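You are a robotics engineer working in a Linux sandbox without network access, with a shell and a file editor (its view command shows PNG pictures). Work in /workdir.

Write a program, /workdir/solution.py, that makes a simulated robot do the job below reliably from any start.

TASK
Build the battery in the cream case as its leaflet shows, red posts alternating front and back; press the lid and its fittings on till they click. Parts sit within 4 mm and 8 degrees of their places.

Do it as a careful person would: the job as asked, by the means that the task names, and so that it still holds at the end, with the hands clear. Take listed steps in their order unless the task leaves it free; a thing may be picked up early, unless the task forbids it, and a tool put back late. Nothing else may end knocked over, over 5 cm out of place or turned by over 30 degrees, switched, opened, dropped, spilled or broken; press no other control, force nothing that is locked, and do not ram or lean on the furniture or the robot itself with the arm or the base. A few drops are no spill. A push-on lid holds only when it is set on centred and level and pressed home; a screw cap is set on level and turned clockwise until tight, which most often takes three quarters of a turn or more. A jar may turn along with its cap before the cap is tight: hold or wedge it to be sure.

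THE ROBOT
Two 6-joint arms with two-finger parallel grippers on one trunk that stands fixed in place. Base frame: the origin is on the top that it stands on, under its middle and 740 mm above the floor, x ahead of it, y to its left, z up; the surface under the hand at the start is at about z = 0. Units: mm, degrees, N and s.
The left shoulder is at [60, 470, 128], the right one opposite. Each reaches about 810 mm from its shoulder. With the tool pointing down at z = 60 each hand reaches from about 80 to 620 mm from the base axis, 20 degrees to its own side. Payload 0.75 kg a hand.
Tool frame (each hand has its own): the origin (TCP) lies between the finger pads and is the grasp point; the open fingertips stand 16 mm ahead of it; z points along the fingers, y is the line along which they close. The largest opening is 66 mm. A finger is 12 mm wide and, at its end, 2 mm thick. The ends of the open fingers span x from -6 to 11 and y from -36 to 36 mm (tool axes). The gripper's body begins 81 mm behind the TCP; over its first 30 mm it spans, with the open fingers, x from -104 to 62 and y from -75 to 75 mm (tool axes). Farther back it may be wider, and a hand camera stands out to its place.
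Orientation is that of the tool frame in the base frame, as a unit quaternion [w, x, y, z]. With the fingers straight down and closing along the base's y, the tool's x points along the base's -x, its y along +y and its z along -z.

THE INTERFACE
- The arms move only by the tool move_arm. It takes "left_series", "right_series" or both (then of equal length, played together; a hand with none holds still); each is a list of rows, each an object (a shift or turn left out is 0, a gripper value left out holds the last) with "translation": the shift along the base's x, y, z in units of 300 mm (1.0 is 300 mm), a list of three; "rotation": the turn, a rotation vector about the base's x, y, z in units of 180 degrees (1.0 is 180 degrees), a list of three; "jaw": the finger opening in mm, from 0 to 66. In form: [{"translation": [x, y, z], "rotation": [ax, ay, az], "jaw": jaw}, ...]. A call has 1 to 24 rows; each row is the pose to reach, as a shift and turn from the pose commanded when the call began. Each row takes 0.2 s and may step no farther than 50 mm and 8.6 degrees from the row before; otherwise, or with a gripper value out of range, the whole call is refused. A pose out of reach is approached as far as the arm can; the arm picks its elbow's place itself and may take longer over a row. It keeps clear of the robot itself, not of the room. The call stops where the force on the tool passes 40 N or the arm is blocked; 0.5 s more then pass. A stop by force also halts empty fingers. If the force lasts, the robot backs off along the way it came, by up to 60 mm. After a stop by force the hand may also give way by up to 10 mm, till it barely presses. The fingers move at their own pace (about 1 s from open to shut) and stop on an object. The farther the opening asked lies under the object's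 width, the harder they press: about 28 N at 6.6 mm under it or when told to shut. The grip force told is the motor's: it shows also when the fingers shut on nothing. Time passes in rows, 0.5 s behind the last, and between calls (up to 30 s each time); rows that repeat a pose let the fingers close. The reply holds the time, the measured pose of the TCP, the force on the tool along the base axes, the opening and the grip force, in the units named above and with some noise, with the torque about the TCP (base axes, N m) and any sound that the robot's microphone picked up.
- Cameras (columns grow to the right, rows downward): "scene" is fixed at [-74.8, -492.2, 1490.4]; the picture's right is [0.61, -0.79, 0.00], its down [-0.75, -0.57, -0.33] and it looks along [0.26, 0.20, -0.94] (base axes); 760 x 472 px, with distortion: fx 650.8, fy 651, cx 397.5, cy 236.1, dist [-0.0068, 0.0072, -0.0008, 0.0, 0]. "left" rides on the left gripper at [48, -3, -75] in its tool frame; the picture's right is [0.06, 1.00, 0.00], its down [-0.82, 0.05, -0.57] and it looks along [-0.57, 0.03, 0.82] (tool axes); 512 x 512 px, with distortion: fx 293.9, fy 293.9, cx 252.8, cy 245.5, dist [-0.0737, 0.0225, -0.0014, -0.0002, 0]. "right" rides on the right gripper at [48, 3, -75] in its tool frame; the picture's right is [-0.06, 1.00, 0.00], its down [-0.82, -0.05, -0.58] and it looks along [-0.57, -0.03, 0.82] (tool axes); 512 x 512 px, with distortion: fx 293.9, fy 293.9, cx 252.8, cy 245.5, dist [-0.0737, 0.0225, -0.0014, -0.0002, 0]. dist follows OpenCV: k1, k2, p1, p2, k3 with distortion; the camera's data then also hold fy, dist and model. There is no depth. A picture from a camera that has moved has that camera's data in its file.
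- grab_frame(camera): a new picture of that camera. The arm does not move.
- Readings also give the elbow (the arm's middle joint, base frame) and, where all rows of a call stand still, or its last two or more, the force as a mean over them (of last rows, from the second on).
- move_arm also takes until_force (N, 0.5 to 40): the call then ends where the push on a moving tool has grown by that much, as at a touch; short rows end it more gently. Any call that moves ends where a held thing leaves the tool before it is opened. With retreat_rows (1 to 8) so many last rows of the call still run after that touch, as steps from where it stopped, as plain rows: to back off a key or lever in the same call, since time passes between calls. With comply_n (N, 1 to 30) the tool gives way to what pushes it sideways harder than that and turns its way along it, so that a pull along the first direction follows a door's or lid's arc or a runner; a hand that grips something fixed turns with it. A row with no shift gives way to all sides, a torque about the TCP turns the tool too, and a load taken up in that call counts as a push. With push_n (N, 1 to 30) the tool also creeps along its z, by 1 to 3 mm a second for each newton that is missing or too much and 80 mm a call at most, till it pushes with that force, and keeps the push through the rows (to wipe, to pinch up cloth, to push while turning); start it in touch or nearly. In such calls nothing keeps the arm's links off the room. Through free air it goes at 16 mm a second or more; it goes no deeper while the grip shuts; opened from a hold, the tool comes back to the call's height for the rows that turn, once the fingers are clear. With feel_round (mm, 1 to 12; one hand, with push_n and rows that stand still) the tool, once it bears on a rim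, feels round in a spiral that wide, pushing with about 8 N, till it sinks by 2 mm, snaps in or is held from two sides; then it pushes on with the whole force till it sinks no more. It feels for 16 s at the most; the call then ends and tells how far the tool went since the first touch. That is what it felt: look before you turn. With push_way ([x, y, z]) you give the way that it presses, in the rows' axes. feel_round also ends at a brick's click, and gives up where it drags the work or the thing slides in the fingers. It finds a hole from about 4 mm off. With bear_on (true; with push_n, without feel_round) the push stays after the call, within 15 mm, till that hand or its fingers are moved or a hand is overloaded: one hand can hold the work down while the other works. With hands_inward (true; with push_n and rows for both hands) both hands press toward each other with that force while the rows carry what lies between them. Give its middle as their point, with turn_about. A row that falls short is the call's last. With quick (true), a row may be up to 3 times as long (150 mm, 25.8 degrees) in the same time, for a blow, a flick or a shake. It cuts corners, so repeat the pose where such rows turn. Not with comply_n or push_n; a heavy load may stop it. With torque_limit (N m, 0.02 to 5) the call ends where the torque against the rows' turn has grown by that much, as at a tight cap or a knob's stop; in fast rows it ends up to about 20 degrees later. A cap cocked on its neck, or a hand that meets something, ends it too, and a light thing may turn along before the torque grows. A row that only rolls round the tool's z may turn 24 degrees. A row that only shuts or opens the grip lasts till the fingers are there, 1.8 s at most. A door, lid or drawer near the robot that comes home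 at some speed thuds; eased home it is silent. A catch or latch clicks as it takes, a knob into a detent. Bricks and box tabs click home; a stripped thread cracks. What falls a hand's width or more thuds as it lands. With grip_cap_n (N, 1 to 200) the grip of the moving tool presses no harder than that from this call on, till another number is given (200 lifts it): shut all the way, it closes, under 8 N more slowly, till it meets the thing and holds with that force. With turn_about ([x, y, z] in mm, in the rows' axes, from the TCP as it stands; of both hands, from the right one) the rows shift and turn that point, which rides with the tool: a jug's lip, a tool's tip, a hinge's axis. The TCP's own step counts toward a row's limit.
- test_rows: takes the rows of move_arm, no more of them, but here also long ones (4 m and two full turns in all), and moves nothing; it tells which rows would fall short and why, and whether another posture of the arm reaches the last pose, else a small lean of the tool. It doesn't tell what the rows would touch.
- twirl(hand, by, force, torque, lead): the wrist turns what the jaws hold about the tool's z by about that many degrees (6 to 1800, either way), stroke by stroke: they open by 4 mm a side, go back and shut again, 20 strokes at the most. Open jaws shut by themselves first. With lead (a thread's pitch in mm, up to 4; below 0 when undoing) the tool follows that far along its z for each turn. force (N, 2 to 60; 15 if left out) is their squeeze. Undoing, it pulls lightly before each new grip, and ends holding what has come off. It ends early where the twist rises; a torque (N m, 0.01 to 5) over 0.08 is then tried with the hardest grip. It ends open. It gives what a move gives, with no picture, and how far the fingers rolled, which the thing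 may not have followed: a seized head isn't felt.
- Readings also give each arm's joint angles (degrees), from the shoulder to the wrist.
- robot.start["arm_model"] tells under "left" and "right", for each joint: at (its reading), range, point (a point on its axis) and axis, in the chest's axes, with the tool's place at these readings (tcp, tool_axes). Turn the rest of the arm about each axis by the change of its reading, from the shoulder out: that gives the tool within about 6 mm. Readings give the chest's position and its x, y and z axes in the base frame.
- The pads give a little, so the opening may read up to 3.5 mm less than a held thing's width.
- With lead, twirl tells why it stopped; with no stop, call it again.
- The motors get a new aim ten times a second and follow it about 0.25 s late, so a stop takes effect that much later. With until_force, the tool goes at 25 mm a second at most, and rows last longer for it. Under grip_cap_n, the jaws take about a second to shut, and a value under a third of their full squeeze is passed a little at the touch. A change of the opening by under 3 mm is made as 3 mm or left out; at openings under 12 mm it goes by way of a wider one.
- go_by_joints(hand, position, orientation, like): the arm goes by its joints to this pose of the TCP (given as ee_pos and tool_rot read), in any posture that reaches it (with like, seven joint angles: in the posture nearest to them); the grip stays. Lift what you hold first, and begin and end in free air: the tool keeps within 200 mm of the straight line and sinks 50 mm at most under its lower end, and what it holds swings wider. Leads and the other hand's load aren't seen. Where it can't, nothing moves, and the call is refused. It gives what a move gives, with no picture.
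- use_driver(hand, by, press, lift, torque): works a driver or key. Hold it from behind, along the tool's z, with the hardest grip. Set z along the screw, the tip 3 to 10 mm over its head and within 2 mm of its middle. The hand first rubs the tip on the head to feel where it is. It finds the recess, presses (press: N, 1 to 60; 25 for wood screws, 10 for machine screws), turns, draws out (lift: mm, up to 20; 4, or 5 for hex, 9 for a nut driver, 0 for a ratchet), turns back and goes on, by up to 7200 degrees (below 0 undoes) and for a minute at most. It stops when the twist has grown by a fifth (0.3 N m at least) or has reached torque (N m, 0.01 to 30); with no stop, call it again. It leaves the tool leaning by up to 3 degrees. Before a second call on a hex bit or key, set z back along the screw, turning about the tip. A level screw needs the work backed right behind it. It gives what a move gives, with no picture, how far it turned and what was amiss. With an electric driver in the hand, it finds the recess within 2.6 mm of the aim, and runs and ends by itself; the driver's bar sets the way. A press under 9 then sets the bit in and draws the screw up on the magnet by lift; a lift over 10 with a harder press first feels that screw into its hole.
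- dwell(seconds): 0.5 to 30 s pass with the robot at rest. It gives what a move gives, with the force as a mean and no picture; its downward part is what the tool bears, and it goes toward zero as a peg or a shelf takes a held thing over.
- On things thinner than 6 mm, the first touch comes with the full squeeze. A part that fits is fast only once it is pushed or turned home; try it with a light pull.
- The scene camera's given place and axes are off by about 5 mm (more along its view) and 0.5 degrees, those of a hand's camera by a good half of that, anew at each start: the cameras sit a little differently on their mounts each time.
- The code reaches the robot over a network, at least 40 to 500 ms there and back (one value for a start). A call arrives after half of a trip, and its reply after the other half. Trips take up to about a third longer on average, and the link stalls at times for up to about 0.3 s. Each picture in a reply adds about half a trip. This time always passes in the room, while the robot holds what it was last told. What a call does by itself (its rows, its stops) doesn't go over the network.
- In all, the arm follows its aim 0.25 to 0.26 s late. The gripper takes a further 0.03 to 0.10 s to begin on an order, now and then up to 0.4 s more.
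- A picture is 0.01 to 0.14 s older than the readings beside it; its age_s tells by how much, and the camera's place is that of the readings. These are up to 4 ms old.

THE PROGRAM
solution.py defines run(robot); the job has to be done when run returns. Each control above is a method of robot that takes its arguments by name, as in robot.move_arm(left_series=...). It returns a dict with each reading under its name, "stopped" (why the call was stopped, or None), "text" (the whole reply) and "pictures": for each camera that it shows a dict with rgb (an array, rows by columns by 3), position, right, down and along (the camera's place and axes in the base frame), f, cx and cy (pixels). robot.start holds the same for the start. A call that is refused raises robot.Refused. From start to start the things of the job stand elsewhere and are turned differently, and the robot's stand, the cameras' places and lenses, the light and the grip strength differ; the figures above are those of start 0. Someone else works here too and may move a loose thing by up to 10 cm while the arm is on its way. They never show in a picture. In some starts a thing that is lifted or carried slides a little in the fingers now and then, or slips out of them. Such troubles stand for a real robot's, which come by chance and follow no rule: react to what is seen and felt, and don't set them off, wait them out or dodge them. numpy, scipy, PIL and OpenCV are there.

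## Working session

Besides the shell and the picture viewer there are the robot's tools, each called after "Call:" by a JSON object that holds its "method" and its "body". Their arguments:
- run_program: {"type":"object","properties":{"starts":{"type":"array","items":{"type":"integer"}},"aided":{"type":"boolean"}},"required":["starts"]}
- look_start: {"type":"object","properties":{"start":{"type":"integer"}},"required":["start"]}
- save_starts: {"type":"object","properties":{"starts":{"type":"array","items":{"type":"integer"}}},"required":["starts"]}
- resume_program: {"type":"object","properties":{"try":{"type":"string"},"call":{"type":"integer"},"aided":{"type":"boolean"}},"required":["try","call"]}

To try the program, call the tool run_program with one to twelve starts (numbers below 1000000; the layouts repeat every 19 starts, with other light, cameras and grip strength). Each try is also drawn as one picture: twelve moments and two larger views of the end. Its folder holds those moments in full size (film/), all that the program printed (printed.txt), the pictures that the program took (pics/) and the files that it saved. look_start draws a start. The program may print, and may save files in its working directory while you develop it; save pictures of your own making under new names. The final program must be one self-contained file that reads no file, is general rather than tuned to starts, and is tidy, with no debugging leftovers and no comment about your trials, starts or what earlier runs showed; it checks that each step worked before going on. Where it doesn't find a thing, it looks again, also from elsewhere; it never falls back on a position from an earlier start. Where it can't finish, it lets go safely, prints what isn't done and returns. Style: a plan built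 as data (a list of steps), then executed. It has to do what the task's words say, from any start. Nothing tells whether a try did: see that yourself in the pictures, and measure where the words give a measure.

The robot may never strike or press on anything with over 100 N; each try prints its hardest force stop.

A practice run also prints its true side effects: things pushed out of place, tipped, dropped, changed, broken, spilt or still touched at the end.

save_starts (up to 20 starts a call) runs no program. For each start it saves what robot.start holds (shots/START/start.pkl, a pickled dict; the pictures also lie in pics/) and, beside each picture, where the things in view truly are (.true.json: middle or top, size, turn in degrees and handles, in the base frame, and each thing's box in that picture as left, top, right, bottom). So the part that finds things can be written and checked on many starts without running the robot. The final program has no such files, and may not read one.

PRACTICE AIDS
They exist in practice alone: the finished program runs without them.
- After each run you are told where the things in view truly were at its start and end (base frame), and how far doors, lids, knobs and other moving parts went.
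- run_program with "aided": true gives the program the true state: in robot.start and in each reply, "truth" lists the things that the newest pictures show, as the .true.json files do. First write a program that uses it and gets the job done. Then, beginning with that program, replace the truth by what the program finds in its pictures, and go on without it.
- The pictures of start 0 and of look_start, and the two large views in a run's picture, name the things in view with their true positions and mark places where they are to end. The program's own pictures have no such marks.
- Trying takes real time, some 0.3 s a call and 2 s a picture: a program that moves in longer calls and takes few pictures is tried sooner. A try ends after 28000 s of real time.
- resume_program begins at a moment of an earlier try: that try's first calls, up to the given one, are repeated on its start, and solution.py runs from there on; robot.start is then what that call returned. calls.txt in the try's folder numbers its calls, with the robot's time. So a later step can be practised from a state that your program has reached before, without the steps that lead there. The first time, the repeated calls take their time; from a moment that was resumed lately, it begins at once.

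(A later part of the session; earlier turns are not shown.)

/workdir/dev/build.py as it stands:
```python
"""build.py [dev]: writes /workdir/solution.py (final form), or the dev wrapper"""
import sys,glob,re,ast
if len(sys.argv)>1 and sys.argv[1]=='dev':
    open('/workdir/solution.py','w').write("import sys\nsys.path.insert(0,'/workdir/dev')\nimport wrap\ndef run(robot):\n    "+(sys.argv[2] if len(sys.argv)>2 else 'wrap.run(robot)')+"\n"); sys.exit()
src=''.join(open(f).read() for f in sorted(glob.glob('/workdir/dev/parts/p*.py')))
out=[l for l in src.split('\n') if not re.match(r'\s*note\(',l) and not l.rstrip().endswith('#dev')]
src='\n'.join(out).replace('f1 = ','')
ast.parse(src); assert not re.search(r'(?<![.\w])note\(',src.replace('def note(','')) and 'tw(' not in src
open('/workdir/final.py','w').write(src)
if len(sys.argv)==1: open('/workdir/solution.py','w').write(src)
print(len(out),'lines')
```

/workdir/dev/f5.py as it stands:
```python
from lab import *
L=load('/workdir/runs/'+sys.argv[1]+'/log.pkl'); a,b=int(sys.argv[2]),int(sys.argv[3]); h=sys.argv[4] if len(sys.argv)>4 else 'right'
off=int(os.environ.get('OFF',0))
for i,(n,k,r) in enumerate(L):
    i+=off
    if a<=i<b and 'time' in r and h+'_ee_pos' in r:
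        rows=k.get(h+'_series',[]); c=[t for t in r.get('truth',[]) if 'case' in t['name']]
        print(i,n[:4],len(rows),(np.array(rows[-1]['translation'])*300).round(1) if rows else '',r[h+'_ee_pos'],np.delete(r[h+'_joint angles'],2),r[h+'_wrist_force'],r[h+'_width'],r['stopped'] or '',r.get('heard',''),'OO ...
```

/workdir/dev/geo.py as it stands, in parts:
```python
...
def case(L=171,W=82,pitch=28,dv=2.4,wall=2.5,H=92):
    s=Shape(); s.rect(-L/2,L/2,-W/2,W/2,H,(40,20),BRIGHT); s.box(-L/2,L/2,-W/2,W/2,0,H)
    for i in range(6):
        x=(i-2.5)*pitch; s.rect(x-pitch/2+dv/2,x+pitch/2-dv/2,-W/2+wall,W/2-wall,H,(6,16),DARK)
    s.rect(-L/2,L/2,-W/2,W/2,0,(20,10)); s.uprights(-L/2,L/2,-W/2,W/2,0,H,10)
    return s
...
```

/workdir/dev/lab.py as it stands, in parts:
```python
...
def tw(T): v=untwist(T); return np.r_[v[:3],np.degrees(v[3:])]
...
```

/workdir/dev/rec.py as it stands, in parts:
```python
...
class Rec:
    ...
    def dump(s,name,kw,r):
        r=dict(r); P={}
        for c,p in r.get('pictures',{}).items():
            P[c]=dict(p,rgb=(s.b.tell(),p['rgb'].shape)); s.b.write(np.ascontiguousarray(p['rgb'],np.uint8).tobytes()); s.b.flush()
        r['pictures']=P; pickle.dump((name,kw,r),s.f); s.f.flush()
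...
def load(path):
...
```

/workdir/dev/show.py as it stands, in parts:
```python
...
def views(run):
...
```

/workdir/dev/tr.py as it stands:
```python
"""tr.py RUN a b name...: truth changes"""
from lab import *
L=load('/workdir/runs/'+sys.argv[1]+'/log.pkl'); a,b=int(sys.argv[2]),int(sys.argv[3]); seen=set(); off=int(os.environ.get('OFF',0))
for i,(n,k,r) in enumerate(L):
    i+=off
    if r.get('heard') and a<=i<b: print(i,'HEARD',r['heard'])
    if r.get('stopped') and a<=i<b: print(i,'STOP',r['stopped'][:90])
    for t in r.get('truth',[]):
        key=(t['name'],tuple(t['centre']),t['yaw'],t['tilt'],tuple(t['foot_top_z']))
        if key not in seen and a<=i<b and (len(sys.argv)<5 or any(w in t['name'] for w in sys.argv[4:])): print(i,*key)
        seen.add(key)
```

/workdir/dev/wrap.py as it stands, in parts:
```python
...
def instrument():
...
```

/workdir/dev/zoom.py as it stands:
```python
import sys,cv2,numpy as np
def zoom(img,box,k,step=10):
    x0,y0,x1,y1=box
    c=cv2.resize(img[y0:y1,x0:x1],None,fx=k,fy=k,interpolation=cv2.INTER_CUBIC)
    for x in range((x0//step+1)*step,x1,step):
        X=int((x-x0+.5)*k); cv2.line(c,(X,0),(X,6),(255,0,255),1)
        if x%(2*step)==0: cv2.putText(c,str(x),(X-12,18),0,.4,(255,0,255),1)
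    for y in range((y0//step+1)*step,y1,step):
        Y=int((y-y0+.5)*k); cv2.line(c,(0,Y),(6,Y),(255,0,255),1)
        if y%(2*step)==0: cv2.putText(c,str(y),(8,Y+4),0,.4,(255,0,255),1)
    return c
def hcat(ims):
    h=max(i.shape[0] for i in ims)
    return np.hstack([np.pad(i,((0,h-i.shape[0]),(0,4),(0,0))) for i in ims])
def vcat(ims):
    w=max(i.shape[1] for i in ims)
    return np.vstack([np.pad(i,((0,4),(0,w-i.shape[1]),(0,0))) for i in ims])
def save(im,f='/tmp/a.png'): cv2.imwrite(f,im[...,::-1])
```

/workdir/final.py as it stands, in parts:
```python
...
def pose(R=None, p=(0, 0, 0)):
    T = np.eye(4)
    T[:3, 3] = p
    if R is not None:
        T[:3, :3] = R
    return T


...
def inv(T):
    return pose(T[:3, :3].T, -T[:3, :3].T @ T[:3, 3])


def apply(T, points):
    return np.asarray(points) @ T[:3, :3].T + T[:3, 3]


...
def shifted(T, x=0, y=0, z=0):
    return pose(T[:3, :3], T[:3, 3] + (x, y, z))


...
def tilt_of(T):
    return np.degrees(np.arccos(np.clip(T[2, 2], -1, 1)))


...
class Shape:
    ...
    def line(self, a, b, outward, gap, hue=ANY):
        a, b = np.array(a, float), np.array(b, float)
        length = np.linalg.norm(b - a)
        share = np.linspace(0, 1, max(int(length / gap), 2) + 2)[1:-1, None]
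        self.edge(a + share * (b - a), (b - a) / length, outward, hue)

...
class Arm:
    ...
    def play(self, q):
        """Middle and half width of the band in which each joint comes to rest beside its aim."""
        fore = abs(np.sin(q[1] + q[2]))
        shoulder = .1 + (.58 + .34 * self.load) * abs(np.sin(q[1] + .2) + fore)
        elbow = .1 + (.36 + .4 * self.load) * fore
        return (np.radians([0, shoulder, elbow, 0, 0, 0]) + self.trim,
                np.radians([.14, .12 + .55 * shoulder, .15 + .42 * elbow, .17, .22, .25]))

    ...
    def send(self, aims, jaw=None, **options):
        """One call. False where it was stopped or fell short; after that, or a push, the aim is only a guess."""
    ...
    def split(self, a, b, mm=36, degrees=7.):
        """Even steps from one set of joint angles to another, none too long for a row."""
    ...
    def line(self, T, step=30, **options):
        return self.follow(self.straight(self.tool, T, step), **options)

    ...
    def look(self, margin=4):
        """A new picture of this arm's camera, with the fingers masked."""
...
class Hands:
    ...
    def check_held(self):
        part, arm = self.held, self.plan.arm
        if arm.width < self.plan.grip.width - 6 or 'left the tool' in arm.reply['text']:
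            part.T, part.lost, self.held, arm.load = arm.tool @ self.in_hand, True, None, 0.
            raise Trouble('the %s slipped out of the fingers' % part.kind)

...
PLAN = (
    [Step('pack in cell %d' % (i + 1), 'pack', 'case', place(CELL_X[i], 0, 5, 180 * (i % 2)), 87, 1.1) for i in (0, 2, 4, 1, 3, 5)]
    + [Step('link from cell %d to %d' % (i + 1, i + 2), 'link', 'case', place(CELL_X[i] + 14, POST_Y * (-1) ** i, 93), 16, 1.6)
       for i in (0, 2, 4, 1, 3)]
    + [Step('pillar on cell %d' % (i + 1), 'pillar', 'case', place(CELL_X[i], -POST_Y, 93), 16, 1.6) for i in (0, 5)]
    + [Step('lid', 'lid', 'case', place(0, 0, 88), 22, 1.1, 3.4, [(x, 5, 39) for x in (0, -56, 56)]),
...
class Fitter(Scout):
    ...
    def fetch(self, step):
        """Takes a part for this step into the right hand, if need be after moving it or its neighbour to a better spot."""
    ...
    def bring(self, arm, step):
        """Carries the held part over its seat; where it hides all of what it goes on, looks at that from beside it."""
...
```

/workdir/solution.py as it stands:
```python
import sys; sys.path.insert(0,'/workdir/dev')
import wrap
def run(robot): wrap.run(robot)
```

```bash
cd /workdir/dev; for s in 0 1 3 4 6 7 12; do echo "== $s"; grep "TROUBLE" ../runs/019_start$s/notes.txt | cut -c1-110 | uniq -f2 -c; done; python3 - <<'EOF'
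import glob,collections,numpy as np
S=collections.defaultdict(list)
for f in sorted(glob.glob('/workdir/runs/019_start*/notes.txt')):
    if 'start14' in f: continue
    step=None
    for l in open(f):
        w=l.split()
        if len(w)>3 and w[2]=='STEP': step=int(w[3])
        if len(w)>4 and w[2]=='base': S[step].append((float(w[3]),int(w[4])))
for k,v in S.items():
    v=np.array(v); g=v[v[:,1]>25]; print(k,len(v),'few',(v[:,1]<=60).sum(),'score',np.percentile(g[:,0],[0,5,50]).round(2),'count',np.percentile(v[:,1],[0,10,50]).round())
EOF
python3 - <<'EOF'
import json,glob
for s in range(19):
    T=json.load(open(glob.glob('/workdir/shots/%d/pics/*scene.true.json'%s)[0]))
    T=T if isinstance(T,list) else T.get('things',T)
    print(s,[(t['centre'][:2],t['yaw']) for t in T if 'battery case' in t['name']],end='; ')
EOF
```

```text
== 0
      1  483  735 TROUBLE link from cell 5 to 6 the link slipped out of the fingers
      1  814 1194 TROUBLE red cap the red cap is not where it was
== 1
      2  397  624 TROUBLE pack in cell 4 the pack does not go in
      1  694 1033 TROUBLE link from cell 4 to 5 the link is not where it was
== 3
      1  500  732 TROUBLE link from cell 5 to 6 the link cannot be seated as it is held
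      1  555  793 TROUBLE link from cell 5 to 6 the link jams
      1  756 1064 TROUBLE lid the lid is not where it was
== 4
      1  280  368 TROUBLE pack in cell 5 the pack slipped out of the fingers
      1  333  418 TROUBLE pack in cell 5 the pack does not go in
      1  357  447 TROUBLE pack in cell 5 the pack slipped out of the fingers
      2  417  504 TROUBLE pack in cell 5 the pack does not go in
== 6
      1  366  483 TROUBLE pack in cell 4 the pack does not go in
      7  594  753 TROUBLE link from cell 4 to 5 the right arm cannot get down to the link
== 7
      1  175  238 TROUBLE pack in cell 1 the pack does not go in
      1  835 1065 TROUBLE vent strip at the - end no strip can be gripped where it lies
== 12
      1  298  343 TROUBLE pack in cell 5 the pack does not go in
      1  320  369 TROUBLE pack in cell 5 the pack slipped out of the fingers
0 71 few 9 score [0.4  0.67 0.87] count [32. 55. 95.]
1 47 few 0 score [0.72 0.75 0.88] count [ 70. 101. 148.]
2 106 few 0 score [0.78 0.82 0.89] count [ 74.  86. 228.]
3 42 few 0 score [0.77 0.79 0.91] count [ 73.  83. 112.]
4 91 few 0 score [0.81 0.88 0.9 ] count [114. 131. 223.]
5 60 few 0 score [0.8  0.82 0.93] count [ 84.  91. 110.]
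6 34 few 0 score [0.8  0.8  0.87] count [102. 105. 126.]
7 37 few 0 score [0.84 0.86 0.88] count [128. 134. 153.]
8 46 few 0 score [0.84 0.86 0.91] count [101. 112. 131.]
9 34 few 0 score [0.8  0.81 0.89] count [103. 118. 138.]
10 27 few 0 score [0.78 0.79 0.89] count [ 85.  90. 116.]
11 32 few 0 score [0.86 0.87 0.9 ] count [112. 119. 144.]
12 45 few 0 score [0.81 0.86 0.9 ] count [121. 126. 147.]
13 42 few 29 score [0.68 0.75 0.84] count [0. 0. 0.]
14 35 few 0 score [0.77 0.78 0.82] count [126. 131. 143.]
15 41 few 15 score [0.62 0.63 0.73] count [43. 48. 68.]
16 40 few 27 score [0.5  0.54 0.64] count [40. 47. 54.]
17 46 few 1 score [0.51 0.53 0.63] count [58. 69. 94.]
18 34 few 1 score [0.51 0.52 0.65] count [58. 73. 94.]
0 [([275.0, -175.0], 134.0)]; 1 [([303.0, -93.0], -88.0)]; 2 [([273.0, -79.0], 137.0)]; 3 [([274.0, -94.0], -93.0)]; 4 [([241.0, -109.0], 93.0)]; 5 [([211.0, -153.0], 172.0)]; 6 [([262.0, -135.0], -92.0)]; 7 [([273.0, -110.0], -90.0)]; 8 [([276.0, -132.0], -92.0)]; 9 [([273.0, -110.0], -90.0)]; 10 [([273.0, -110.0], -90.0)]; 11 [([295.0, -135.0], 112.0)]; 12 [([263.0, -86.0], -87.0)]; 13 [([285.0, -188.0], -101.0)]; 14 [([257.0, -99.0], -93.0)]; 15 [([289.0, -246.0], -90.0)]; 16 [([267.0, -149.0], -88.0)]; 17 [([309.0, -229.0], -93.0)]; 18 [([312.0, -118.0], -94.0)]; 
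```

```bash
cd /workdir/dev; awk '$1>=470 && $1<=575' ../runs/019_start3/notes.txt | grep -v " base" | cut -c1-140 | head -60; python3 tr.py 019_start3 470 600 link case | cut -c1-120 | tail -22
```

```text
 471  696   see 0.57 [ 1.23 -2.5   9.6  -0.14  0.16 -0.13]
 473  698   see 0.76 [-1.17 -0.5  -0.71  0.17  1.11  0.15]
 475  701   see 0.66 [-0.74  0.39  3.41 -0.22  0.75  0.29]
 477  703   see 0.65 [-0.36 -0.17  4.15 -0.35  0.64  0.3 ]
 478  704   sunk 4.2 [-2.3, -2.1, 0.2]
 480  706   lowered 0.82 [ 0.33  1.27 -0.31 -0.26  0.11  0.03] [6.6, 9.8, 1.7] None
 484  711   inspect 0.90 92 [ 0.95  1.28 -0.29 -0.1   0.18  0.07]
 484  711 STEP 8 link from cell 5 to 6 cpu 45
 484  711   direct [ 317.61 -241.43   -0.18   -0.02   -0.02  171.57] 1.4 170
 487  716 confirm link 0.79 99 [-0.07  0.13 -0.11 -0.   -0.    0.18]
 489  718 confirm link 0.7 201 [-0.09 -0.06 -0.12 -0.    0.    0.26]
 497  728 confirm link 0.61 99 [-0.1  -0.08  0.03  0.   -0.01  0.15]
 500  732 TROUBLE link from cell 5 to 6 the link cannot be seated as it is held
 508  744 confirm link 0.73 121 [-0.73 -0.34 -0.14  0.11 -0.01 -0.29]
 508  744   direct [ 67.21 -69.5   -0.01  -0.27  -0.2  120.7 ] 1.5 160
 511  747 confirm link 0.89 110 [ 0.05  0.57 -0.11  0.03 -0.01  0.16]
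 513  749 confirm link 0.79 205 [-0.18  0.03 -0.17 -0.    0.01  0.28]
 521  759 confirm link 0.63 94 [-0.19 -0.11 -0.18  0.01 -0.04  0.18]
 528  768   see 0.58 [ 0.59 -0.33  8.5  -0.16 -0.4  -0.41]
 530  770   see 0.60 [ 0.4  -0.25  4.24  0.26  0.35 -0.32]
 531  772   sunk 7.1 [-3.2, -2.1, -0.1]
 533  772   lowered 0.62 [ 2.34 -1.64  4.29 -0.38 -0.68 -0.18] [2.9, 3.2, 7.3] None
 535  774   lowered 0.66 [ 2.62 -1.6   4.17 -0.61 -1.18  0.08] [0.1, -1.5, 9.9] None
 537  776   see 0.57 [-0.7   0.32  6.75  0.49  0.45  0.13]
 539  778   see 0.61 [ 1.35 -1.27  7.48  0.37  0.2   0.15]
 541  780   see 0.61 [-0.64  0.15  4.89  0.61  0.89  0.41]
 543  783   see 0.59 [ 0.2  -0.68  6.16  0.47  0.87  0.45]
 544  784   sunk 4.2 [-1.6, 0.1, 2.8]
 546  786   lowered 0.72 [ 1.01 -1.69  3.17 -0.58 -0.38  0.09] [4.8, 4.9, 4.6] None
 548  787   lowered 0.62 [ 1.83 -1.73  2.92 -0.35 -0.5   0.09] [-2.5, -2.6, 8.4] None
 550  789   see 0.59 [ 0.08 -0.75  6.4   0.1  -0.03  0.26]
 551  790   sunk 5.0 [-4.6, -4.2, -2.3]
 553  792   lowered 0.70 [ 1.84 -1.64  2.7  -0.28 -0.5  -0.09] [3.0, 2.9, 7.2] None
 555  793   lowered 0.74 [ 2.26 -1.75  2.58 -0.47 -0.21 -0.13] [-0.4, -0.2, 9.1] None
 555  793 TROUBLE link from cell 5 to 6 the link jams
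 564  808 confirm link 0.8 110 [ 0.09 -0.73 -0.18 -0.09 -0.01  0.14]
 564  808   direct [ 320.59 -240.34    1.05   -0.09    0.02  171.67] 1.6 170
 567  811 confirm link 0.73 101 [ 0.17  0.03 -0.14  0.   -0.03  0.23]
 569  814 confirm link 0.67 203 [ 0.1  -0.03 -0.19  0.01 -0.13 -0.14]
 574  820 confirm link 0.6 99 [-0.18  0.09 -0.41 -0.01  0.01  0.75]
540 cell link (293.0, -152.0, 117.0) -93.0 7 (109.0, 124.0)
542 cell link (294.0, -151.0, 118.0) -93.0 6 (110.0, 126.0)
544 cell link (294.0, -151.0, 107.0) -92.0 8 (99.0, 116.0)
547 cell link (295.0, -149.0, 99.0) -93.0 4 (93.0, 106.0)
549 cell link (294.0, -151.0, 118.0) -93.0 5 (111.0, 125.0)
550 cell link (294.0, -151.0, 119.0) -93.0 5 (112.0, 126.0)
551 cell link (294.0, -151.0, 107.0) -93.0 6 (100.0, 115.0)
554 cell link (295.0, -149.0, 99.0) -93.0 3 (93.0, 105.0)
556 cell link (295.0, -151.0, 167.0) -93.0 3 (161.0, 173.0)
557 cell link (64.0, -83.0, 172.0) -58.0 4 (165.0, 178.0)
559 cell link (65.0, -67.0, 19.0) -58.0 4 (13.0, 26.0)
561 cell link (64.0, -67.0, 6.0) -57.0 2 (0.0, 11.0)
562 cell link (64.0, -67.0, 5.0) -57.0 0 (0.0, 10.0)
576 cell link (317.0, -238.0, 171.0) 172.0 0 (166.0, 176.0)
577 cell link (317.0, -238.0, 172.0) 172.0 0 (167.0, 177.0)
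578 cell link (294.0, -152.0, 169.0) 87.0 1 (164.0, 174.0)
580 cell link (293.0, -151.0, 123.0) 87.0 1 (118.0, 129.0)
581 cell link (293.0, -151.0, 123.0) 87.0 1 (117.0, 128.0)
582 cell link (293.0, -150.0, 118.0) 87.0 1 (112.0, 123.0)
583 cell link (293.0, -150.0, 117.0) 87.0 1 (112.0, 123.0)
584 cell link (293.0, -152.0, 108.0) 87.0 1 (102.0, 113.0)
585 cell link (295.0, -151.0, 98.0) 87.0 0 (93.0, 103.0)
```

```bash
cd /workdir/dev; python3 tr.py 019_start3 490 540 link | cut -c1-120; K=1 PER=3 python3 show.py 019_start3 500 526 540 ; python3 f5.py 019_start3 496 501 | cut -c1-170
```

```text
498 cell link (316.0, -239.0, 5.0) 173.0 0 (0.0, 10.0)
499 cell link (313.0, -241.0, 169.0) 173.0 0 (164.0, 174.0)
500 cell link (312.0, -241.0, 169.0) 173.0 0 (164.0, 174.0)
501 cell link (315.0, -239.0, 170.0) 173.0 0 (165.0, 175.0)
503 cell link (319.0, -237.0, 19.0) 173.0 0 (14.0, 24.0)
505 cell link (319.0, -237.0, 5.0) 172.0 0 (0.0, 10.0)
506 cell link (319.0, -236.0, 5.0) 172.0 0 (0.0, 10.0)
523 cell link (62.0, -85.0, 168.0) -58.0 0 (163.0, 173.0)
525 cell link (292.0, -152.0, 173.0) -93.0 1 (167.0, 178.0)
527 cell link (294.0, -151.0, 121.0) -94.0 6 (114.0, 128.0)
528 cell link (294.0, -151.0, 120.0) -94.0 6 (112.0, 127.0)
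529 cell link (294.0, -151.0, 116.0) -93.0 6 (108.0, 123.0)
531 cell link (293.0, -152.0, 104.0) -93.0 8 (96.0, 113.0)
532 cell link (295.0, -150.0, 100.0) -93.0 5 (93.0, 107.0)
534 cell link (295.0, -149.0, 100.0) -93.0 5 (93.0, 107.0)
536 cell link (293.0, -152.0, 118.0) -93.0 6 (110.0, 126.0)
538 cell link (295.0, -150.0, 119.0) -93.0 6 (111.0, 127.0)
496 move 1 [0.4 0.2 1.5] [319.7, -239.0, 17.7] [ 36.5  15.2 113.7  10.6  58.4  38.2] [4.2, 3.0, -5.3] 29.5    ([275.0, -94.0], -93.0)
498 move 2 [0. 0. 0.] [319.2, -238.9, 17.9] [ 36.5  15.2 113.7  10.7  58.5  37.7] [3.9, 2.7, 0.5] 16.1    ([275.0, -94.0], -93.0)
499 move 8 [ -4.1  -2.2 167.7] [315.4, -239.8, 181.9] [36.6  2.  97.3  9.4 87.8 41.5] [1.2, 1.5, -5.2] 16.1    ([275.0, -94.0], -93.0)
```

View /tmp/a.png

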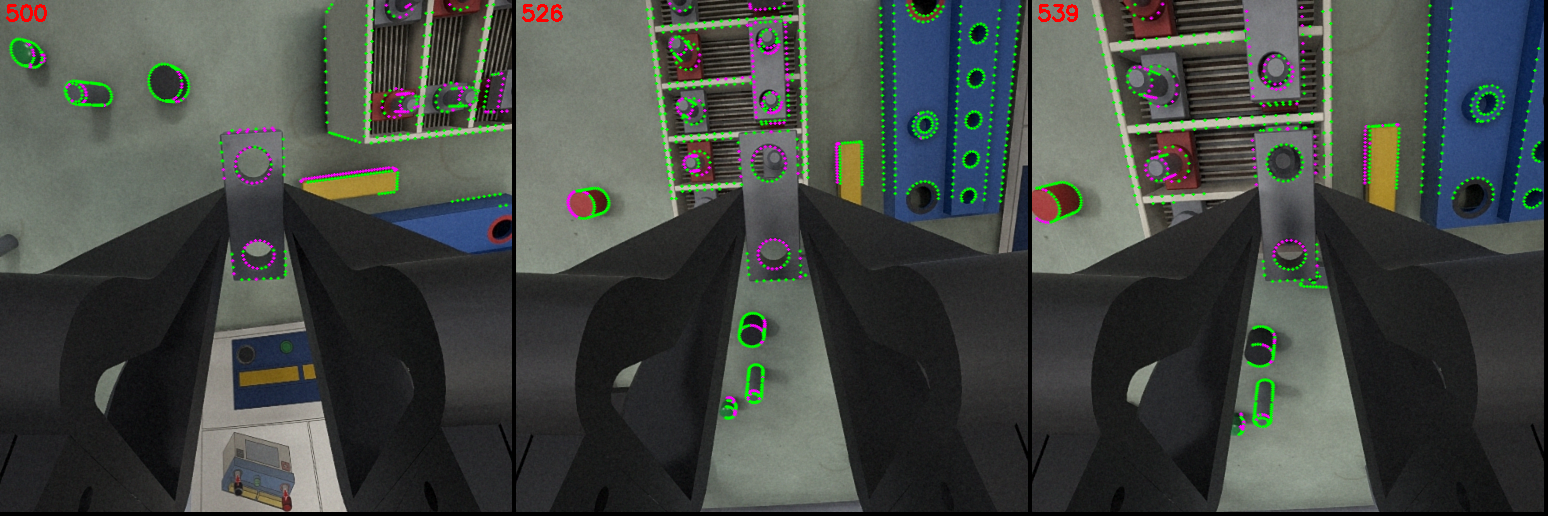

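```bash
cd /workdir/dev; cat > j1.py <<'EOF'
"""held part: believed vs truth over time"""
from show import *
run=sys.argv[1]; V=views(run); NAMES={'pack':'pack','link':'link','pillar':'pillar','lid':'lid','eye':'eye','strip':'strip','red cap':'cap','black cap':'cap'}
seq=[]; 
def flush():
    if len(seq)>1:
        a=np.array([s[2] for s in seq]); e=np.array([s[3] for s in seq]); t=np.array([s[4] for s in seq])
        print(seq[0][0],seq[-1][0],seq[0][1],'true mid in tool, range',np.ptp(a,axis=0).round(1),'| believed range',np.ptp(e,axis=0).round(1),'| tilt err max %.0f'%abs(t).max())
    seq.clear()
for n,v in V.items():
    held=[(k,T) for k,T,l,o,h in v.parts if h]
    if not held: flush(); continue
    k,T=held[0]; tool=v.T@inv(v.eye); mid=apply(T,KINDS[k].middle)
    c=[t for t in v.truth or [] if np.linalg.norm(np.array(t['centre'])-mid)<16 and NAMES[k] in t['name']]
    if c: seq.append((n,k,apply(inv(tool),c[0]['centre']),tw(inv(tool)@T@pose(p=KINDS[k].middle))[:3],c[0]['tilt']-tilt_of(T)))
EOF
python3 j1.py 019_start4 | cut -c1-130; python3 j1.py 019_start0 | cut -c1-130
```

```text
143 169 pack true mid in tool, range [13.7  4.6  1.4] | believed range [5.3 1.8 3.5] | tilt err max 3
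190 194 pack true mid in tool, range [ 7.6 13.8  1.2] | believed range [0.5 0.2 1. ] | tilt err max 1
213 230 pack true mid in tool, range [2.  4.2 0.9] | believed range [0.7 1.1 2.2] | tilt err max 1
254 258 pack true mid in tool, range [ 3.6 12.8  0.8] | believed range [0.5 0.2 0.4] | tilt err max 0
302 338 pack true mid in tool, range [ 4.9 11.4  6.5] | believed range [0.9 1.7 5. ] | tilt err max 1
386 422 pack true mid in tool, range [ 3.5 11.2  1.2] | believed range [1.1 1.3 1.3] | tilt err max 1
444 480 pack true mid in tool, range [ 4.  12.   1.1] | believed range [0.7 1.1 1.1] | tilt err max 2
502 513 pack true mid in tool, range [ 2.8 12.   0.8] | believed range [0.8 0.9 1.5] | tilt err max 1
534 538 pack true mid in tool, range [ 2.6 10.8  0.8] | believed range [0.4 1.1 0. ] | tilt err max 0
558 573 pack true mid in tool, range [1.4 0.8 1.1] | believed range [0.4 0.5 0.5] | tilt err max 0
593 597 pack true mid in tool, range [1.8 5.8 1. ] | believed range [0.8 0.1 0.8] | tilt err max 1
617 628 pack true mid in tool, range [1.9 2.3 0.4] | believed range [0.3 0.5 1.3] | tilt err max 1
650 654 pack true mid in tool, range [4.5 8.8 0.3] | believed range [0.2 0.6 0.7] | tilt err max 1
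671 699 pack true mid in tool, range [12.6  9.1  1. ] | believed range [0.9 0.9 2.1] | tilt err max 2
715 724 link true mid in tool, range [2.9 8.8 1.3] | believed range [0.4 0.2 0.2] | tilt err max 1
745 758 link true mid in tool, range [4.1 1.  0.7] | believed range [0.2 0.3 0.5] | tilt err max 1
779 790 link true mid in tool, range [ 1.3 10.3  2.3] | believed range [1.  0.3 1.2] | tilt err max 1
807 811 link true mid in tool, range [3.1 5.3 2.9] | believed range [0.8 0.2 0.3] | tilt err max 18
829 838 link true mid in tool, range [3.  4.  1.1] | believed range [0.8 0.2 2. ] | tilt err max 1
860 866 link true mid in tool, range [7.3 8.2 1.7] | believed range [0.4 0.2 0.3] | tilt err max 2
884 893 link true mid in tool, range [1.3 3.2 0.8] | believed range [0.2 0.2 0.6] | tilt err max 1
910 924 pillar true mid in tool, range [9.  5.6 4.6] | believed range [1.3 0.4 1.7] | tilt err max 1
942 975 pillar true mid in tool, range [7.4 1.2 1.7] | believed range [3.2 0.9 3. ] | tilt err max 6
996 1013 lid true mid in tool, range [15.5  5.   0.9] | believed range [0.1 0.1 0. ] | tilt err max 1
1084 1093 strip true mid in tool, range [ 2.4 10.2  0.4] | believed range [0.8 0.2 0.9] | tilt err max 2
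143 152 pack true mid in tool, range [9.4 7.2 0.8] | believed range [0.1 0.2 0.3] | tilt err max 1
170 185 pack true mid in tool, range [19.3  7.2 10.5] | believed range [0.4 1.2 7. ] | tilt err max 1
205 209 pack true mid in tool, range [7.8 3.9 3.5] | believed range [0.  0.1 0. ] | tilt err max 0
225 243 pack true mid in tool, range [18.3  2.2  1.1] | believed range [0.2 0.2 0.3] | tilt err max 1
264 268 pack true mid in tool, range [ 2.2 20.5  0.2] | believed range [0.7 0.9 0.2] | tilt err max 1
287 299 pack true mid in tool, range [18.7  5.2  0.8] | believed range [0.3 0.6 0.4] | tilt err max 1
322 326 pack true mid in tool, range [1.9 4.2 0.9] | believed range [0.5 1.2 0.6] | tilt err max 1
346 360 pack true mid in tool, range [20.7  1.3  7.6] | believed range [1.2 0.5 2.7] | tilt err max 1
379 383 pack true mid in tool, range [ 2.  15.   7.2] | believed range [2.1 1.2 7.1] | tilt err max 1
402 411 pack true mid in tool, range [14.9  7.9  0.8] | believed range [0.3 0.3 0.7] | tilt err max 0
429 441 link true mid in tool, range [15.8  6.6  1.7] | believed range [0.5 0.2 0.4] | tilt err max 1
458 467 link true mid in tool, range [13.5  6.7  0.8] | believed range [0.1 0.1 0.1] | tilt err max 1
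510 524 link true mid in tool, range [2.8 6.3 1.3] | believed range [0.4 0.2 0.6] | tilt err max 2
541 552 link true mid in tool, range [17.9  1.2  1.4] | believed range [1.2 0.1 0.6] | tilt err max 1
570 574 link true mid in tool, range [0.6 5.1 0.8] | believed range [0.1 0.  0.4] | tilt err max 1
592 599 link true mid in tool, range [2.7 4.3 1.9] | believed range [0.5 0.1 1.6] | tilt err max 1
617 626 pillar true mid in tool, range [18.1  1.1  1.3] | believed range [0.7 0.2 0.4] | tilt err max 1
642 652 pillar true mid in tool, range [15.9 11.6  1.9] | believed range [0.1 0.1 0.3] | tilt err max 1
671 685 lid true mid in tool, range [21.2  6.6  0.8] | believed range [0.2 0.  0. ] | tilt err max 0
781 802 strip true mid in tool, range [16.1  5.9  0.9] | believed range [1.  0.2 1.1] | tilt err max 2
```

```bash
cd /workdir/dev; awk '$1>=255 && $1<=281' ../runs/019_start4/notes.txt | grep -v " base" | cut -c1-110;  python3 f5.py 019_start4 266 282 | cut -c1-150; python3 tr.py 019_start4 255 300 pack | cut -c1-100 | tail -14
```

```text
 262  342 confirm pack 0.69 176 [ 0.68  0.27  0.62  0.34 -0.07  0.01]
 262  342   direct [ 134.33    6.53   -0.23   -0.24   -0.35 -150.09] 0.6 180
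 266  351 confirm pack 0.65 176 [-0.03 -0.08 -0.79 -0.22 -0.05 -0.07]
 268  352 confirm pack 0.66 354 [ 0.11 -0.    0.42 -0.08 -0.02  0.03]
 278  364 confirm pack 0.68 172 [-0.18  0.33  0.69  0.14  0.13  0.04]
 280  368 TROUBLE pack in cell 5 the pack slipped out of the fingers
 281  369   anchor jump [-0.32  0.32  2.61  0.19  0.17 -0.01] 368.7
267 move 2 [  3.   -2.4 -32.5] [126.7, 11.8, 152.3] [80.7 25.9 67.9  3.5 85.6 52. ] [-0.1, 3.7, 3.4] 66.0    ([241.0, -109.0], 93.0)
269 move 5 [ -0.1  -0.4 -26.7] [127.6, 11.8, 125.7] [80.5 28.7 68.5  3.7 85.1 51.9] [-0.6, -3.1, 0.4] 66.0    ([241.0, -109.0], 93.0)
270 move 6 [-0.2 -1.4 11.1] [127.4, 11.2, 125.8] [80.5 28.7 68.6  3.7 85.1 51.9] [0.8, 10.1, -1.0] 66.0    ([241.0, -109.0], 93.0)
271 move 1 [0.2 1.1 5.1] [127.1, 10.5, 126.7] [80.5 28.6 68.6  3.8 85.3 51.9] [1.9, 9.0, -2.0] 66.0    ([241.0, -109.0], 93.0)
272 move 2 [  0.8  -0.7 -18.2] [127.2, 10.8, 111.0] [80.5 27.  74.1  3.8 78.5 52.1] [2.7, 14.2, 0.7] 66.0    ([241.0, -109.0], 93.0)
273 move 1 [  1.5   0.3 -11.5] [127.3, 11.2, 110.3] [80.5 27.  74.3  3.8 78.1 52.2] [1.3, 5.2, 2.5] 66.0    ([241.0, -109.0], 93.0)
274 move 5 [ 0.2 -2.3 -0.2] [128.0, 9.1, 108.0] [80.3 27.  74.7  3.9 78.1 52.1] [0.5, 5.1, 2.5] 66.0    ([241.0, -109.0], 93.0)
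275 move 5 [-0.5  0.6  0.6] [128.8, 8.5, 106.3] [80.2 27.  75.   4.  77.9 52. ] [1.2, 8.2, 1.5] 66.0    ([241.0, -109.0], 93.0)
276 move 5 [-1.2  0.6  0.1] [128.4, 10.0, 107.8] [80.2 27.  74.8  4.1 77.8 52. ] [0.2, 6.6, 1.7] 66.0    ([241.0, -109.0], 93.0)
277 move 1 [ 0.5  0.9 10. ] [128.4, 8.8, 107.7] [80.2 27.  74.9  4.1 78.  52. ] [1.7, 7.9, -2.4] 66.0    ([241.0, -109.0], 93.0)
279 move 2 [0. 0. 0.] [127.8, 8.9, 108.2] [80.2 26.9 74.9  4.1 78.  52. ] [1.1, 10.1, -0.8] 51.5    ([241.0, -109.0], 93.0)
280 move 7 [ -6.5 -36.4 149.4] [124.0, -11.9, 222.8] [80.2 20.1 63.6  4.2 94.8 52.5] [-0.4, -3.2, -3.0] 0.0 stopped in row 6 (right hand): the held th
281 go_b 0  [124.1, -11.4, 220.2] [80.2 20.4 63.6  4.2 94.8 52.5] [0.4, 1.2, 3.9] 0.0    ([241.0, -109.0], 93.0)
255 plate pack (127.0, 25.0, 190.0) -150.0 0 (138.0, 243.0)
256 plate pack (126.0, 24.0, 191.0) -149.0 0 (138.0, 243.0)
257 plate pack (128.0, 10.0, 66.0) -149.0 0 (14.0, 118.0)
259 plate pack (128.0, 10.0, 52.0) -150.0 0 (0.0, 105.0)
260 plate pack (128.0, 10.0, 52.0) -149.0 0 (0.0, 104.0)
279 plate pack (129.0, 10.0, 52.0) -149.0 0 (0.0, 105.0)
280 STOP stopped in row 6 (right hand): the held thing left the tool; the commanded pose is now the
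280 plate pack (134.0, -6.0, 52.0) -146.0 0 (0.0, 104.0)
```

```bash
cd /workdir/dev; python3 f5.py 019_start4 354 359 | cut -c1-150; python3 tr.py 019_start4 352 362 pack | cut -c1-100 | tail -5; python3 f5.py 019_start12 316 322 | cut -c1-150; python3 tr.py 019_start12 314 325 pack | cut -c1-100 | tail -5;  python3 f5.py 019_start0 480 485 | cut -c1-150; python3 tr.py 019_start0 478 490 link | cut -c1-100 | tail -5; awk '$1>=295 && $1<=322' ../runs/019_start12/notes.txt | cut -c1-110
```

```text
354 move 5 [-0.1 -0.9  1.9] [132.9, -7.8, 105.4] [82.9 19.9 86.9 -4.6 66.8 53.8] [1.5, 12.7, 0.2] 66.0    ([241.0, -109.0], 93.0)
356 move 2 [0. 0. 0.] [131.9, -7.8, 105.9] [83.  19.8 86.9 -4.6 66.9 54. ] [1.1, 6.4, 0.8] 51.5    ([241.0, -109.0], 93.0)
357 move 7 [ -3.2  -0.1 137.9] [129.7, -6.8, 214.8] [83.1 16.3 71.3 -4.  84.6 51.2] [1.0, -0.7, -1.6] 0.0 stopped in row 6 (right hand): the held thin
358 go_b 0  [129.9, -6.4, 212.5] [83.1 16.5 71.3 -4.  84.6 51.2] [-0.8, 1.3, 2.9] 0.0    ([241.0, -109.0], 93.0)
356 plate pack (135.0, -4.0, 52.0) -145.0 0 (0.0, 104.0)
357 STOP stopped in row 6 (right hand): the held thing left the tool; the commanded pose is now the
357 plate pack (129.0, 3.0, 52.0) -144.0 0 (0.0, 104.0)
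316 move 2 [ 1.7  1.  -6. ] [146.2, 17.6, 107.5] [ 79.1  29.1  71.2   2.1  79.1 -39.8] [2.0, 14.5, 0.3] 66.0    ([263.0, -86.0], -87.0)
317 move 1 [-0.   0.5  2.1] [146.5, 18.0, 109.2] [ 79.1  28.9  71.3   2.1  78.9 -39.8] [3.9, 14.8, 0.6] 66.0    ([263.0, -86.0], -87.0)
319 move 2 [0. 0. 0.] [146.0, 17.9, 109.1] [ 79.1  28.9  71.4   2.2  78.9 -39.8] [1.7, 11.4, 0.6] 51.4    ([263.0, -86.0], -87.0)
320 move 7 [-10.4 -49.8 149.7] [142.4, -1.2, 197.3] [ 79.   22.2  65.3   2.3  90.2 -39.9] [-0.7, -0.7, 0.2] 0.0 stopped in row 5 (right hand): the hel
321 go_b 0  [142.6, -0.6, 194.1] [ 79.   22.5  65.4   2.3  90.2 -39.9] [0.1, 1.1, 1.5] 0.0    ([263.0, -86.0], -87.0)
320 STOP stopped in row 5 (right hand): the held thing left the tool; the commanded pose is now the
320 plate pack (143.0, 7.0, 52.0) 118.0 0 (0.0, 104.0)
480 move 1 [ 2.3 -0.7  5.3] [321.7, -570.2, 17.5] [-18.6   0.8 133.7  -4.7  44.9   1.8] [6.3, -1.1, -4.2] 30.0    ([275.0, -175.0], 134.0)
482 move 2 [0. 0. 0.] [321.8, -570.7, 18.0] [-18.7   0.7 133.7  -4.6  44.9   1.6] [4.2, -1.7, 0.5] 16.1    ([275.0, -175.0], 134.0)
483 move 8 [ -1.7  -3.4 168. ] [322.2, -574.4, 179.8] [-18.7 -14.2 114.7  -4.3  78.8   1.2] [-0.5, 0.1, 0.0] 0.0 stopped in row 8 (right hand): the he
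484 go_b 0  [322.3, -574.4, 179.4] [-18.7 -14.2 114.7  -4.3  78.8   1.2] [0.5, -0.4, 3.4] 0.0    ([275.0, -175.0], 134.0)
482 cell link (321.0, -568.0, 5.0) -21.0 0 (0.0, 10.0)
483 HEARD thud
483 STOP stopped in row 8 (right hand): the held thing left the tool; the commanded pose is now the
483 cell link (304.0, -596.0, 5.0) 77.0 0 (0.0, 10.0)
 295  340   base 0.91 96 [ 0.16 -0.11  0.07  0.    0.   -0.01]
 295  340   see 0.66 [ 1.25 -0.21  1.33 -0.08  0.63 -0.06]
 297  342   base 0.91 96 [ 0.05 -0.11 -0.17  0.    0.01  0.03]
 297  342   see 0.70 [0.14 0.52 1.93 0.12 0.73 0.11]
 298  343 TROUBLE pack in cell 5 the pack does not go in
 308  358 confirm pack 0.72 177 [-0.09 -0.35  0.4  -0.02  0.08 -0.12]
 308  358   direct [153.58  10.34  -0.45  -0.15   0.12 119.72] 0.6 180
 311  359 confirm pack 0.65 170 [ 0.42  0.1   0.15  0.06 -0.45 -0.24]
 313  360 confirm pack 0.66 347 [-0.23 -0.1  -0.07 -0.06  0.24  0.21]
 318  366 confirm pack 0.66 171 [-0.    0.06  0.53 -0.05 -0.06  0.04]
 320  369 TROUBLE pack in cell 5 the pack slipped out of the fingers
 321  370   anchor jump [-0.34 -0.41  3.2  -0.14  0.21 -0.01] 369.9
```

```bash
cd /workdir/dev; grep -v " base" ../runs/019_start4/notes.txt | awk '$1>=300 && $1<=335' | cut -c1-110;  grep -v " base" ../runs/019_start12/notes.txt | awk '$1>=262 && $1<=298' | cut -c1-110
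```

```text
 306  394   see 0.66 [ 1.53 -0.43  8.19 -0.28 -0.58  0.63]
 308  396   see 0.65 [ 1.49  1.18  4.95  0.39 -0.34 -0.05]
 310  397   see 0.62 [ 1.33  0.03  4.75  0.03 -0.85 -0.12]
 312  398   see 0.59 [ 1.22 -0.71  5.06 -0.02 -1.19 -0.45]
 314  400   see 0.64 [-2.43  1.89  2.94  1.14  0.35 -0.18]
 316  402   see 0.66 [-1.14 -0.07  5.18 -0.35 -0.55  0.23]
 318  404   see 0.65 [-0.31 -0.32  6.71 -0.31 -0.51  0.31]
 320  405   see 0.64 [-0.43  0.15  5.85 -0.16 -0.43  0.44]
 322  407   see 0.64 [ 1.54 -0.78  7.03 -0.52 -1.26 -0.08]
 324  409   see 0.65 [-1.34  1.03  5.07  0.12 -0.38 -0.16]
 326  410   see 0.68 [ 1.53 -0.78  4.54  0.16 -0.27 -0.19]
 328  412   see 0.67 [-0.71  0.4   2.09  0.67  0.34 -0.09]
 330  414   see 0.66 [-1.45  0.23  1.5   0.61  0.25 -0.05]
 332  416   see 0.65 [ 1.31 -1.23  3.57  0.18 -0.62  0.01]
 333  418 TROUBLE pack in cell 5 the pack does not go in
 263  311 confirm pack 0.7 172 [-0.11  0.38 -0.17  0.06 -0.03  0.11]
 271  323   see 0.59 [-2.96 -1.36  8.05 -0.24  1.01 -0.24]
 273  325   see 0.58 [ 1.11  1.19  2.69 -0.23 -0.38 -0.13]
 275  326   see 0.64 [ 1.53  0.28  1.5  -0.35 -0.3  -0.11]
 277  327   see 0.63 [-1.45 -1.65  1.62 -0.73  0.71 -0.05]
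 279  328   see 0.61 [ 1.43  0.67  4.15 -0.17  0.14 -0.15]
 281  330   see 0.60 [-2.17 -0.25  4.85 -0.44  1.19 -0.11]
 283  332   see 0.62 [ 1.96 -0.02  1.51 -0.41  0.14 -0.33]
 285  333   see 0.62 [-1.78 -1.16  3.04 -0.59  1.21 -0.24]
 287  334   see 0.57 [ 1.69 -1.64  3.54 -0.1  -0.06  0.05]
 289  336   see 0.59 [-0.03  1.4   6.78  0.81 -0.18  0.28]
 291  337   see 0.69 [ 0.79  0.22  7.06  1.41 -1.11  0.05]
 293  339   see 0.69 [-3.45  0.54  6.97  0.59  1.17  0.23]
 295  340   see 0.66 [ 1.25 -0.21  1.33 -0.08  0.63 -0.06]
 297  342   see 0.70 [0.14 0.52 1.93 0.12 0.73 0.11]
 298  343 TROUBLE pack in cell 5 the pack does not go in
```

```bash
cd /workdir/dev; grep STEP ../runs/019_start12/notes.txt | head -4; cat > exp2.py <<'EOF'
import wrap,lab,pickle,numpy as np,traceback
from lab import *
def run(robot):
    rb=Rec(robot); S=wrap.instrument(); n,F=pickle.load(open('/workdir/runs/019_start12/ck02.pkl','rb')); rb.n=n; S['F']=F
    F.bench.left.robot=F.bench.right.robot=rb; arm=F.bench.right; step=PLAN[2]; out=[]; rng=np.random.default_rng(0)
    try:
        F.fetch(step); seat=F.bring(arm,step)
        T0=shifted(F.bench.case.T@seat@inv(F.in_hand),z=step.depth+45)
        P3={'P0':(2,2,1,.3,0),'P1':(3.5,3.5,2.3,1.1,.3,0),'P2':(3.5,3.5,0),'P3':(3.5,3.5,3,2.5,2,1.5,1,.5,0),'P4':(3,3,-2.2,-2.2,2,2,-1.8,-1.8,1.6,1.6,-1.4,-1.4,1.2,1.2,-1,-1,.8,.8,0),'P5':(3,3,1.5,0)}
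        P1={'A':(0,),'B':(.9,.9,0),'C':(.9,.9,.6,.3,0),'D':(1.6,1.6,.8,0),'E':(1.,-.8,.6,-.45,.3,-.2,0),'F':(.6,0)}
        for where,T in enumerate((T0,shifted(T0,x=-10,y=-110))):
            arm.line(shifted(T,z=20)); arm.line(T); q0=arm.q.copy()
            for (a,p3),(b,p1) in zip(P3.items(),P1.items()):
                for i in range(13):
                    before=arm.q.copy(); sag,band=arm.play(q0); aim=arm.q-sag
                    aim[2]=q0[2]-sag[2]+band[2]*(a!='P4')+np.radians(rng.uniform(-.4,.4)); aim[0]=q0[0]+np.radians(rng.uniform(-.4,.4))
                    k=max(len(p3),len(p1)); r3=p3[:1]*(k-len(p3))+p3; r1=p1[:1]*(k-len(p1))+p1
                    arm.send([aim-np.radians([u,0,v,0,0,0]) for u,v in zip(r1,r3)]); F.check_held()
                    q1=arm.q.copy(); v=arm.look(2)
                    out.append((where,a,b,before,aim,q1,arm.q.copy()))
    except Exception: print(traceback.format_exc()[-600:])
    pickle.dump(out,open('exp.pkl','wb'))
EOF
python3 build.py dev "import exp2; exp2.run(robot)"; cat ../solution.py
```

```text
 128  147 STEP 0 pack in cell 1 cpu 19
 165  198 STEP 1 pack in cell 3 cpu 20
 225  262 STEP 2 pack in cell 5 cpu 24
 356  407 STEP 3 pack in cell 2 cpu 31
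import sys
sys.path.insert(0,'/workdir/dev')
import wrap
def run(robot):
    import exp2; exp2.run(robot)
```

Call:
{"method": "resume_program", "body": {"try": "019_start12", "call": 225, "aided": true}}

```text
start 12: the program ran to its end; ended at 684 s after 360 calls; force stops 0; side effects: nb pack1 is still touched; picture: runs/020_start12/film.png
truly, at the start (base frame, mm): empty battery case middle [263.0, -86.0, 46.0], turned -87.0 degrees; plate pack middle [130.0, 113.0, 52.0], turned -44.0 degrees; plate pack middle [265.0, 122.0, 60.0], turned -90.0 degrees; plate pack middle [146.0, 230.0, 52.0], turned -101.0 degrees; plate pack middle [482.0, 209.0, 52.0], turned -17.0 degrees; plate pack middle [472.0, 97.0, 52.0], turned 159.0 degrees; plate pack middle [139.0, -34.0, 52.0], turned -8.0 degrees; cell link middle [111.0, -217.0, 5.0], turned -113.0 degrees; cell link middle [243.0, -244.0, 5.0], turned -122.0 degrees; cell link middle [388.0, -340.0, 5.0], turned -61.0 degrees; cell link middle [349.0, -220.0, 5.0], turned -174.0 degrees; cell link middle [251.0, -382.0, 5.0], turned -113.0 degrees; terminal pillar middle [162.0, -241.0, 20.0], turned -125.0 degrees; terminal pillar middle [469.0, -376.0, 20.0], turned 151.0 degrees; blue battery lid middle [444.0, -205.0, 20.0], turned 83.0 degrees; yellow vent strip middle [117.0, -329.0, 10.0], turned 11.0 degrees
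truly, at the end (base frame, mm): empty battery case middle [263.0, -86.0, 46.0], turned -87.0 degrees; plate pack middle [262.0, -71.0, 57.0], turned -87.0 degrees; plate pack middle [326.0, -153.0, 205.0], turned -104.0 degrees; plate pack middle [146.0, 230.0, 52.0], turned -101.0 degrees; plate pack middle [482.0, 209.0, 52.0], turned -17.0 degrees; plate pack middle [472.0, 97.0, 52.0], turned 159.0 degrees; plate pack middle [258.0, -15.0, 57.0], turned -87.0 degrees; cell link middle [111.0, -217.0, 5.0], turned -113.0 degrees; cell link middle [243.0, -244.0, 5.0], turned -122.0 degrees; cell link middle [388.0, -340.0, 5.0], turned -61.0 degrees; cell link middle [349.0, -220.0, 5.0], turned -174.0 degrees; cell link middle [251.0, -382.0, 5.0], turned -113.0 degrees; terminal pillar middle [162.0, -241.0, 20.0], turned -125.0 degrees; terminal pillar middle [469.0, -376.0, 20.0], turned 151.0 degrees; blue battery lid middle [444.0, -205.0, 20.0], turned 83.0 degrees; yellow vent strip middle [117.0, -329.0, 10.0], turned 11.0 degrees
```

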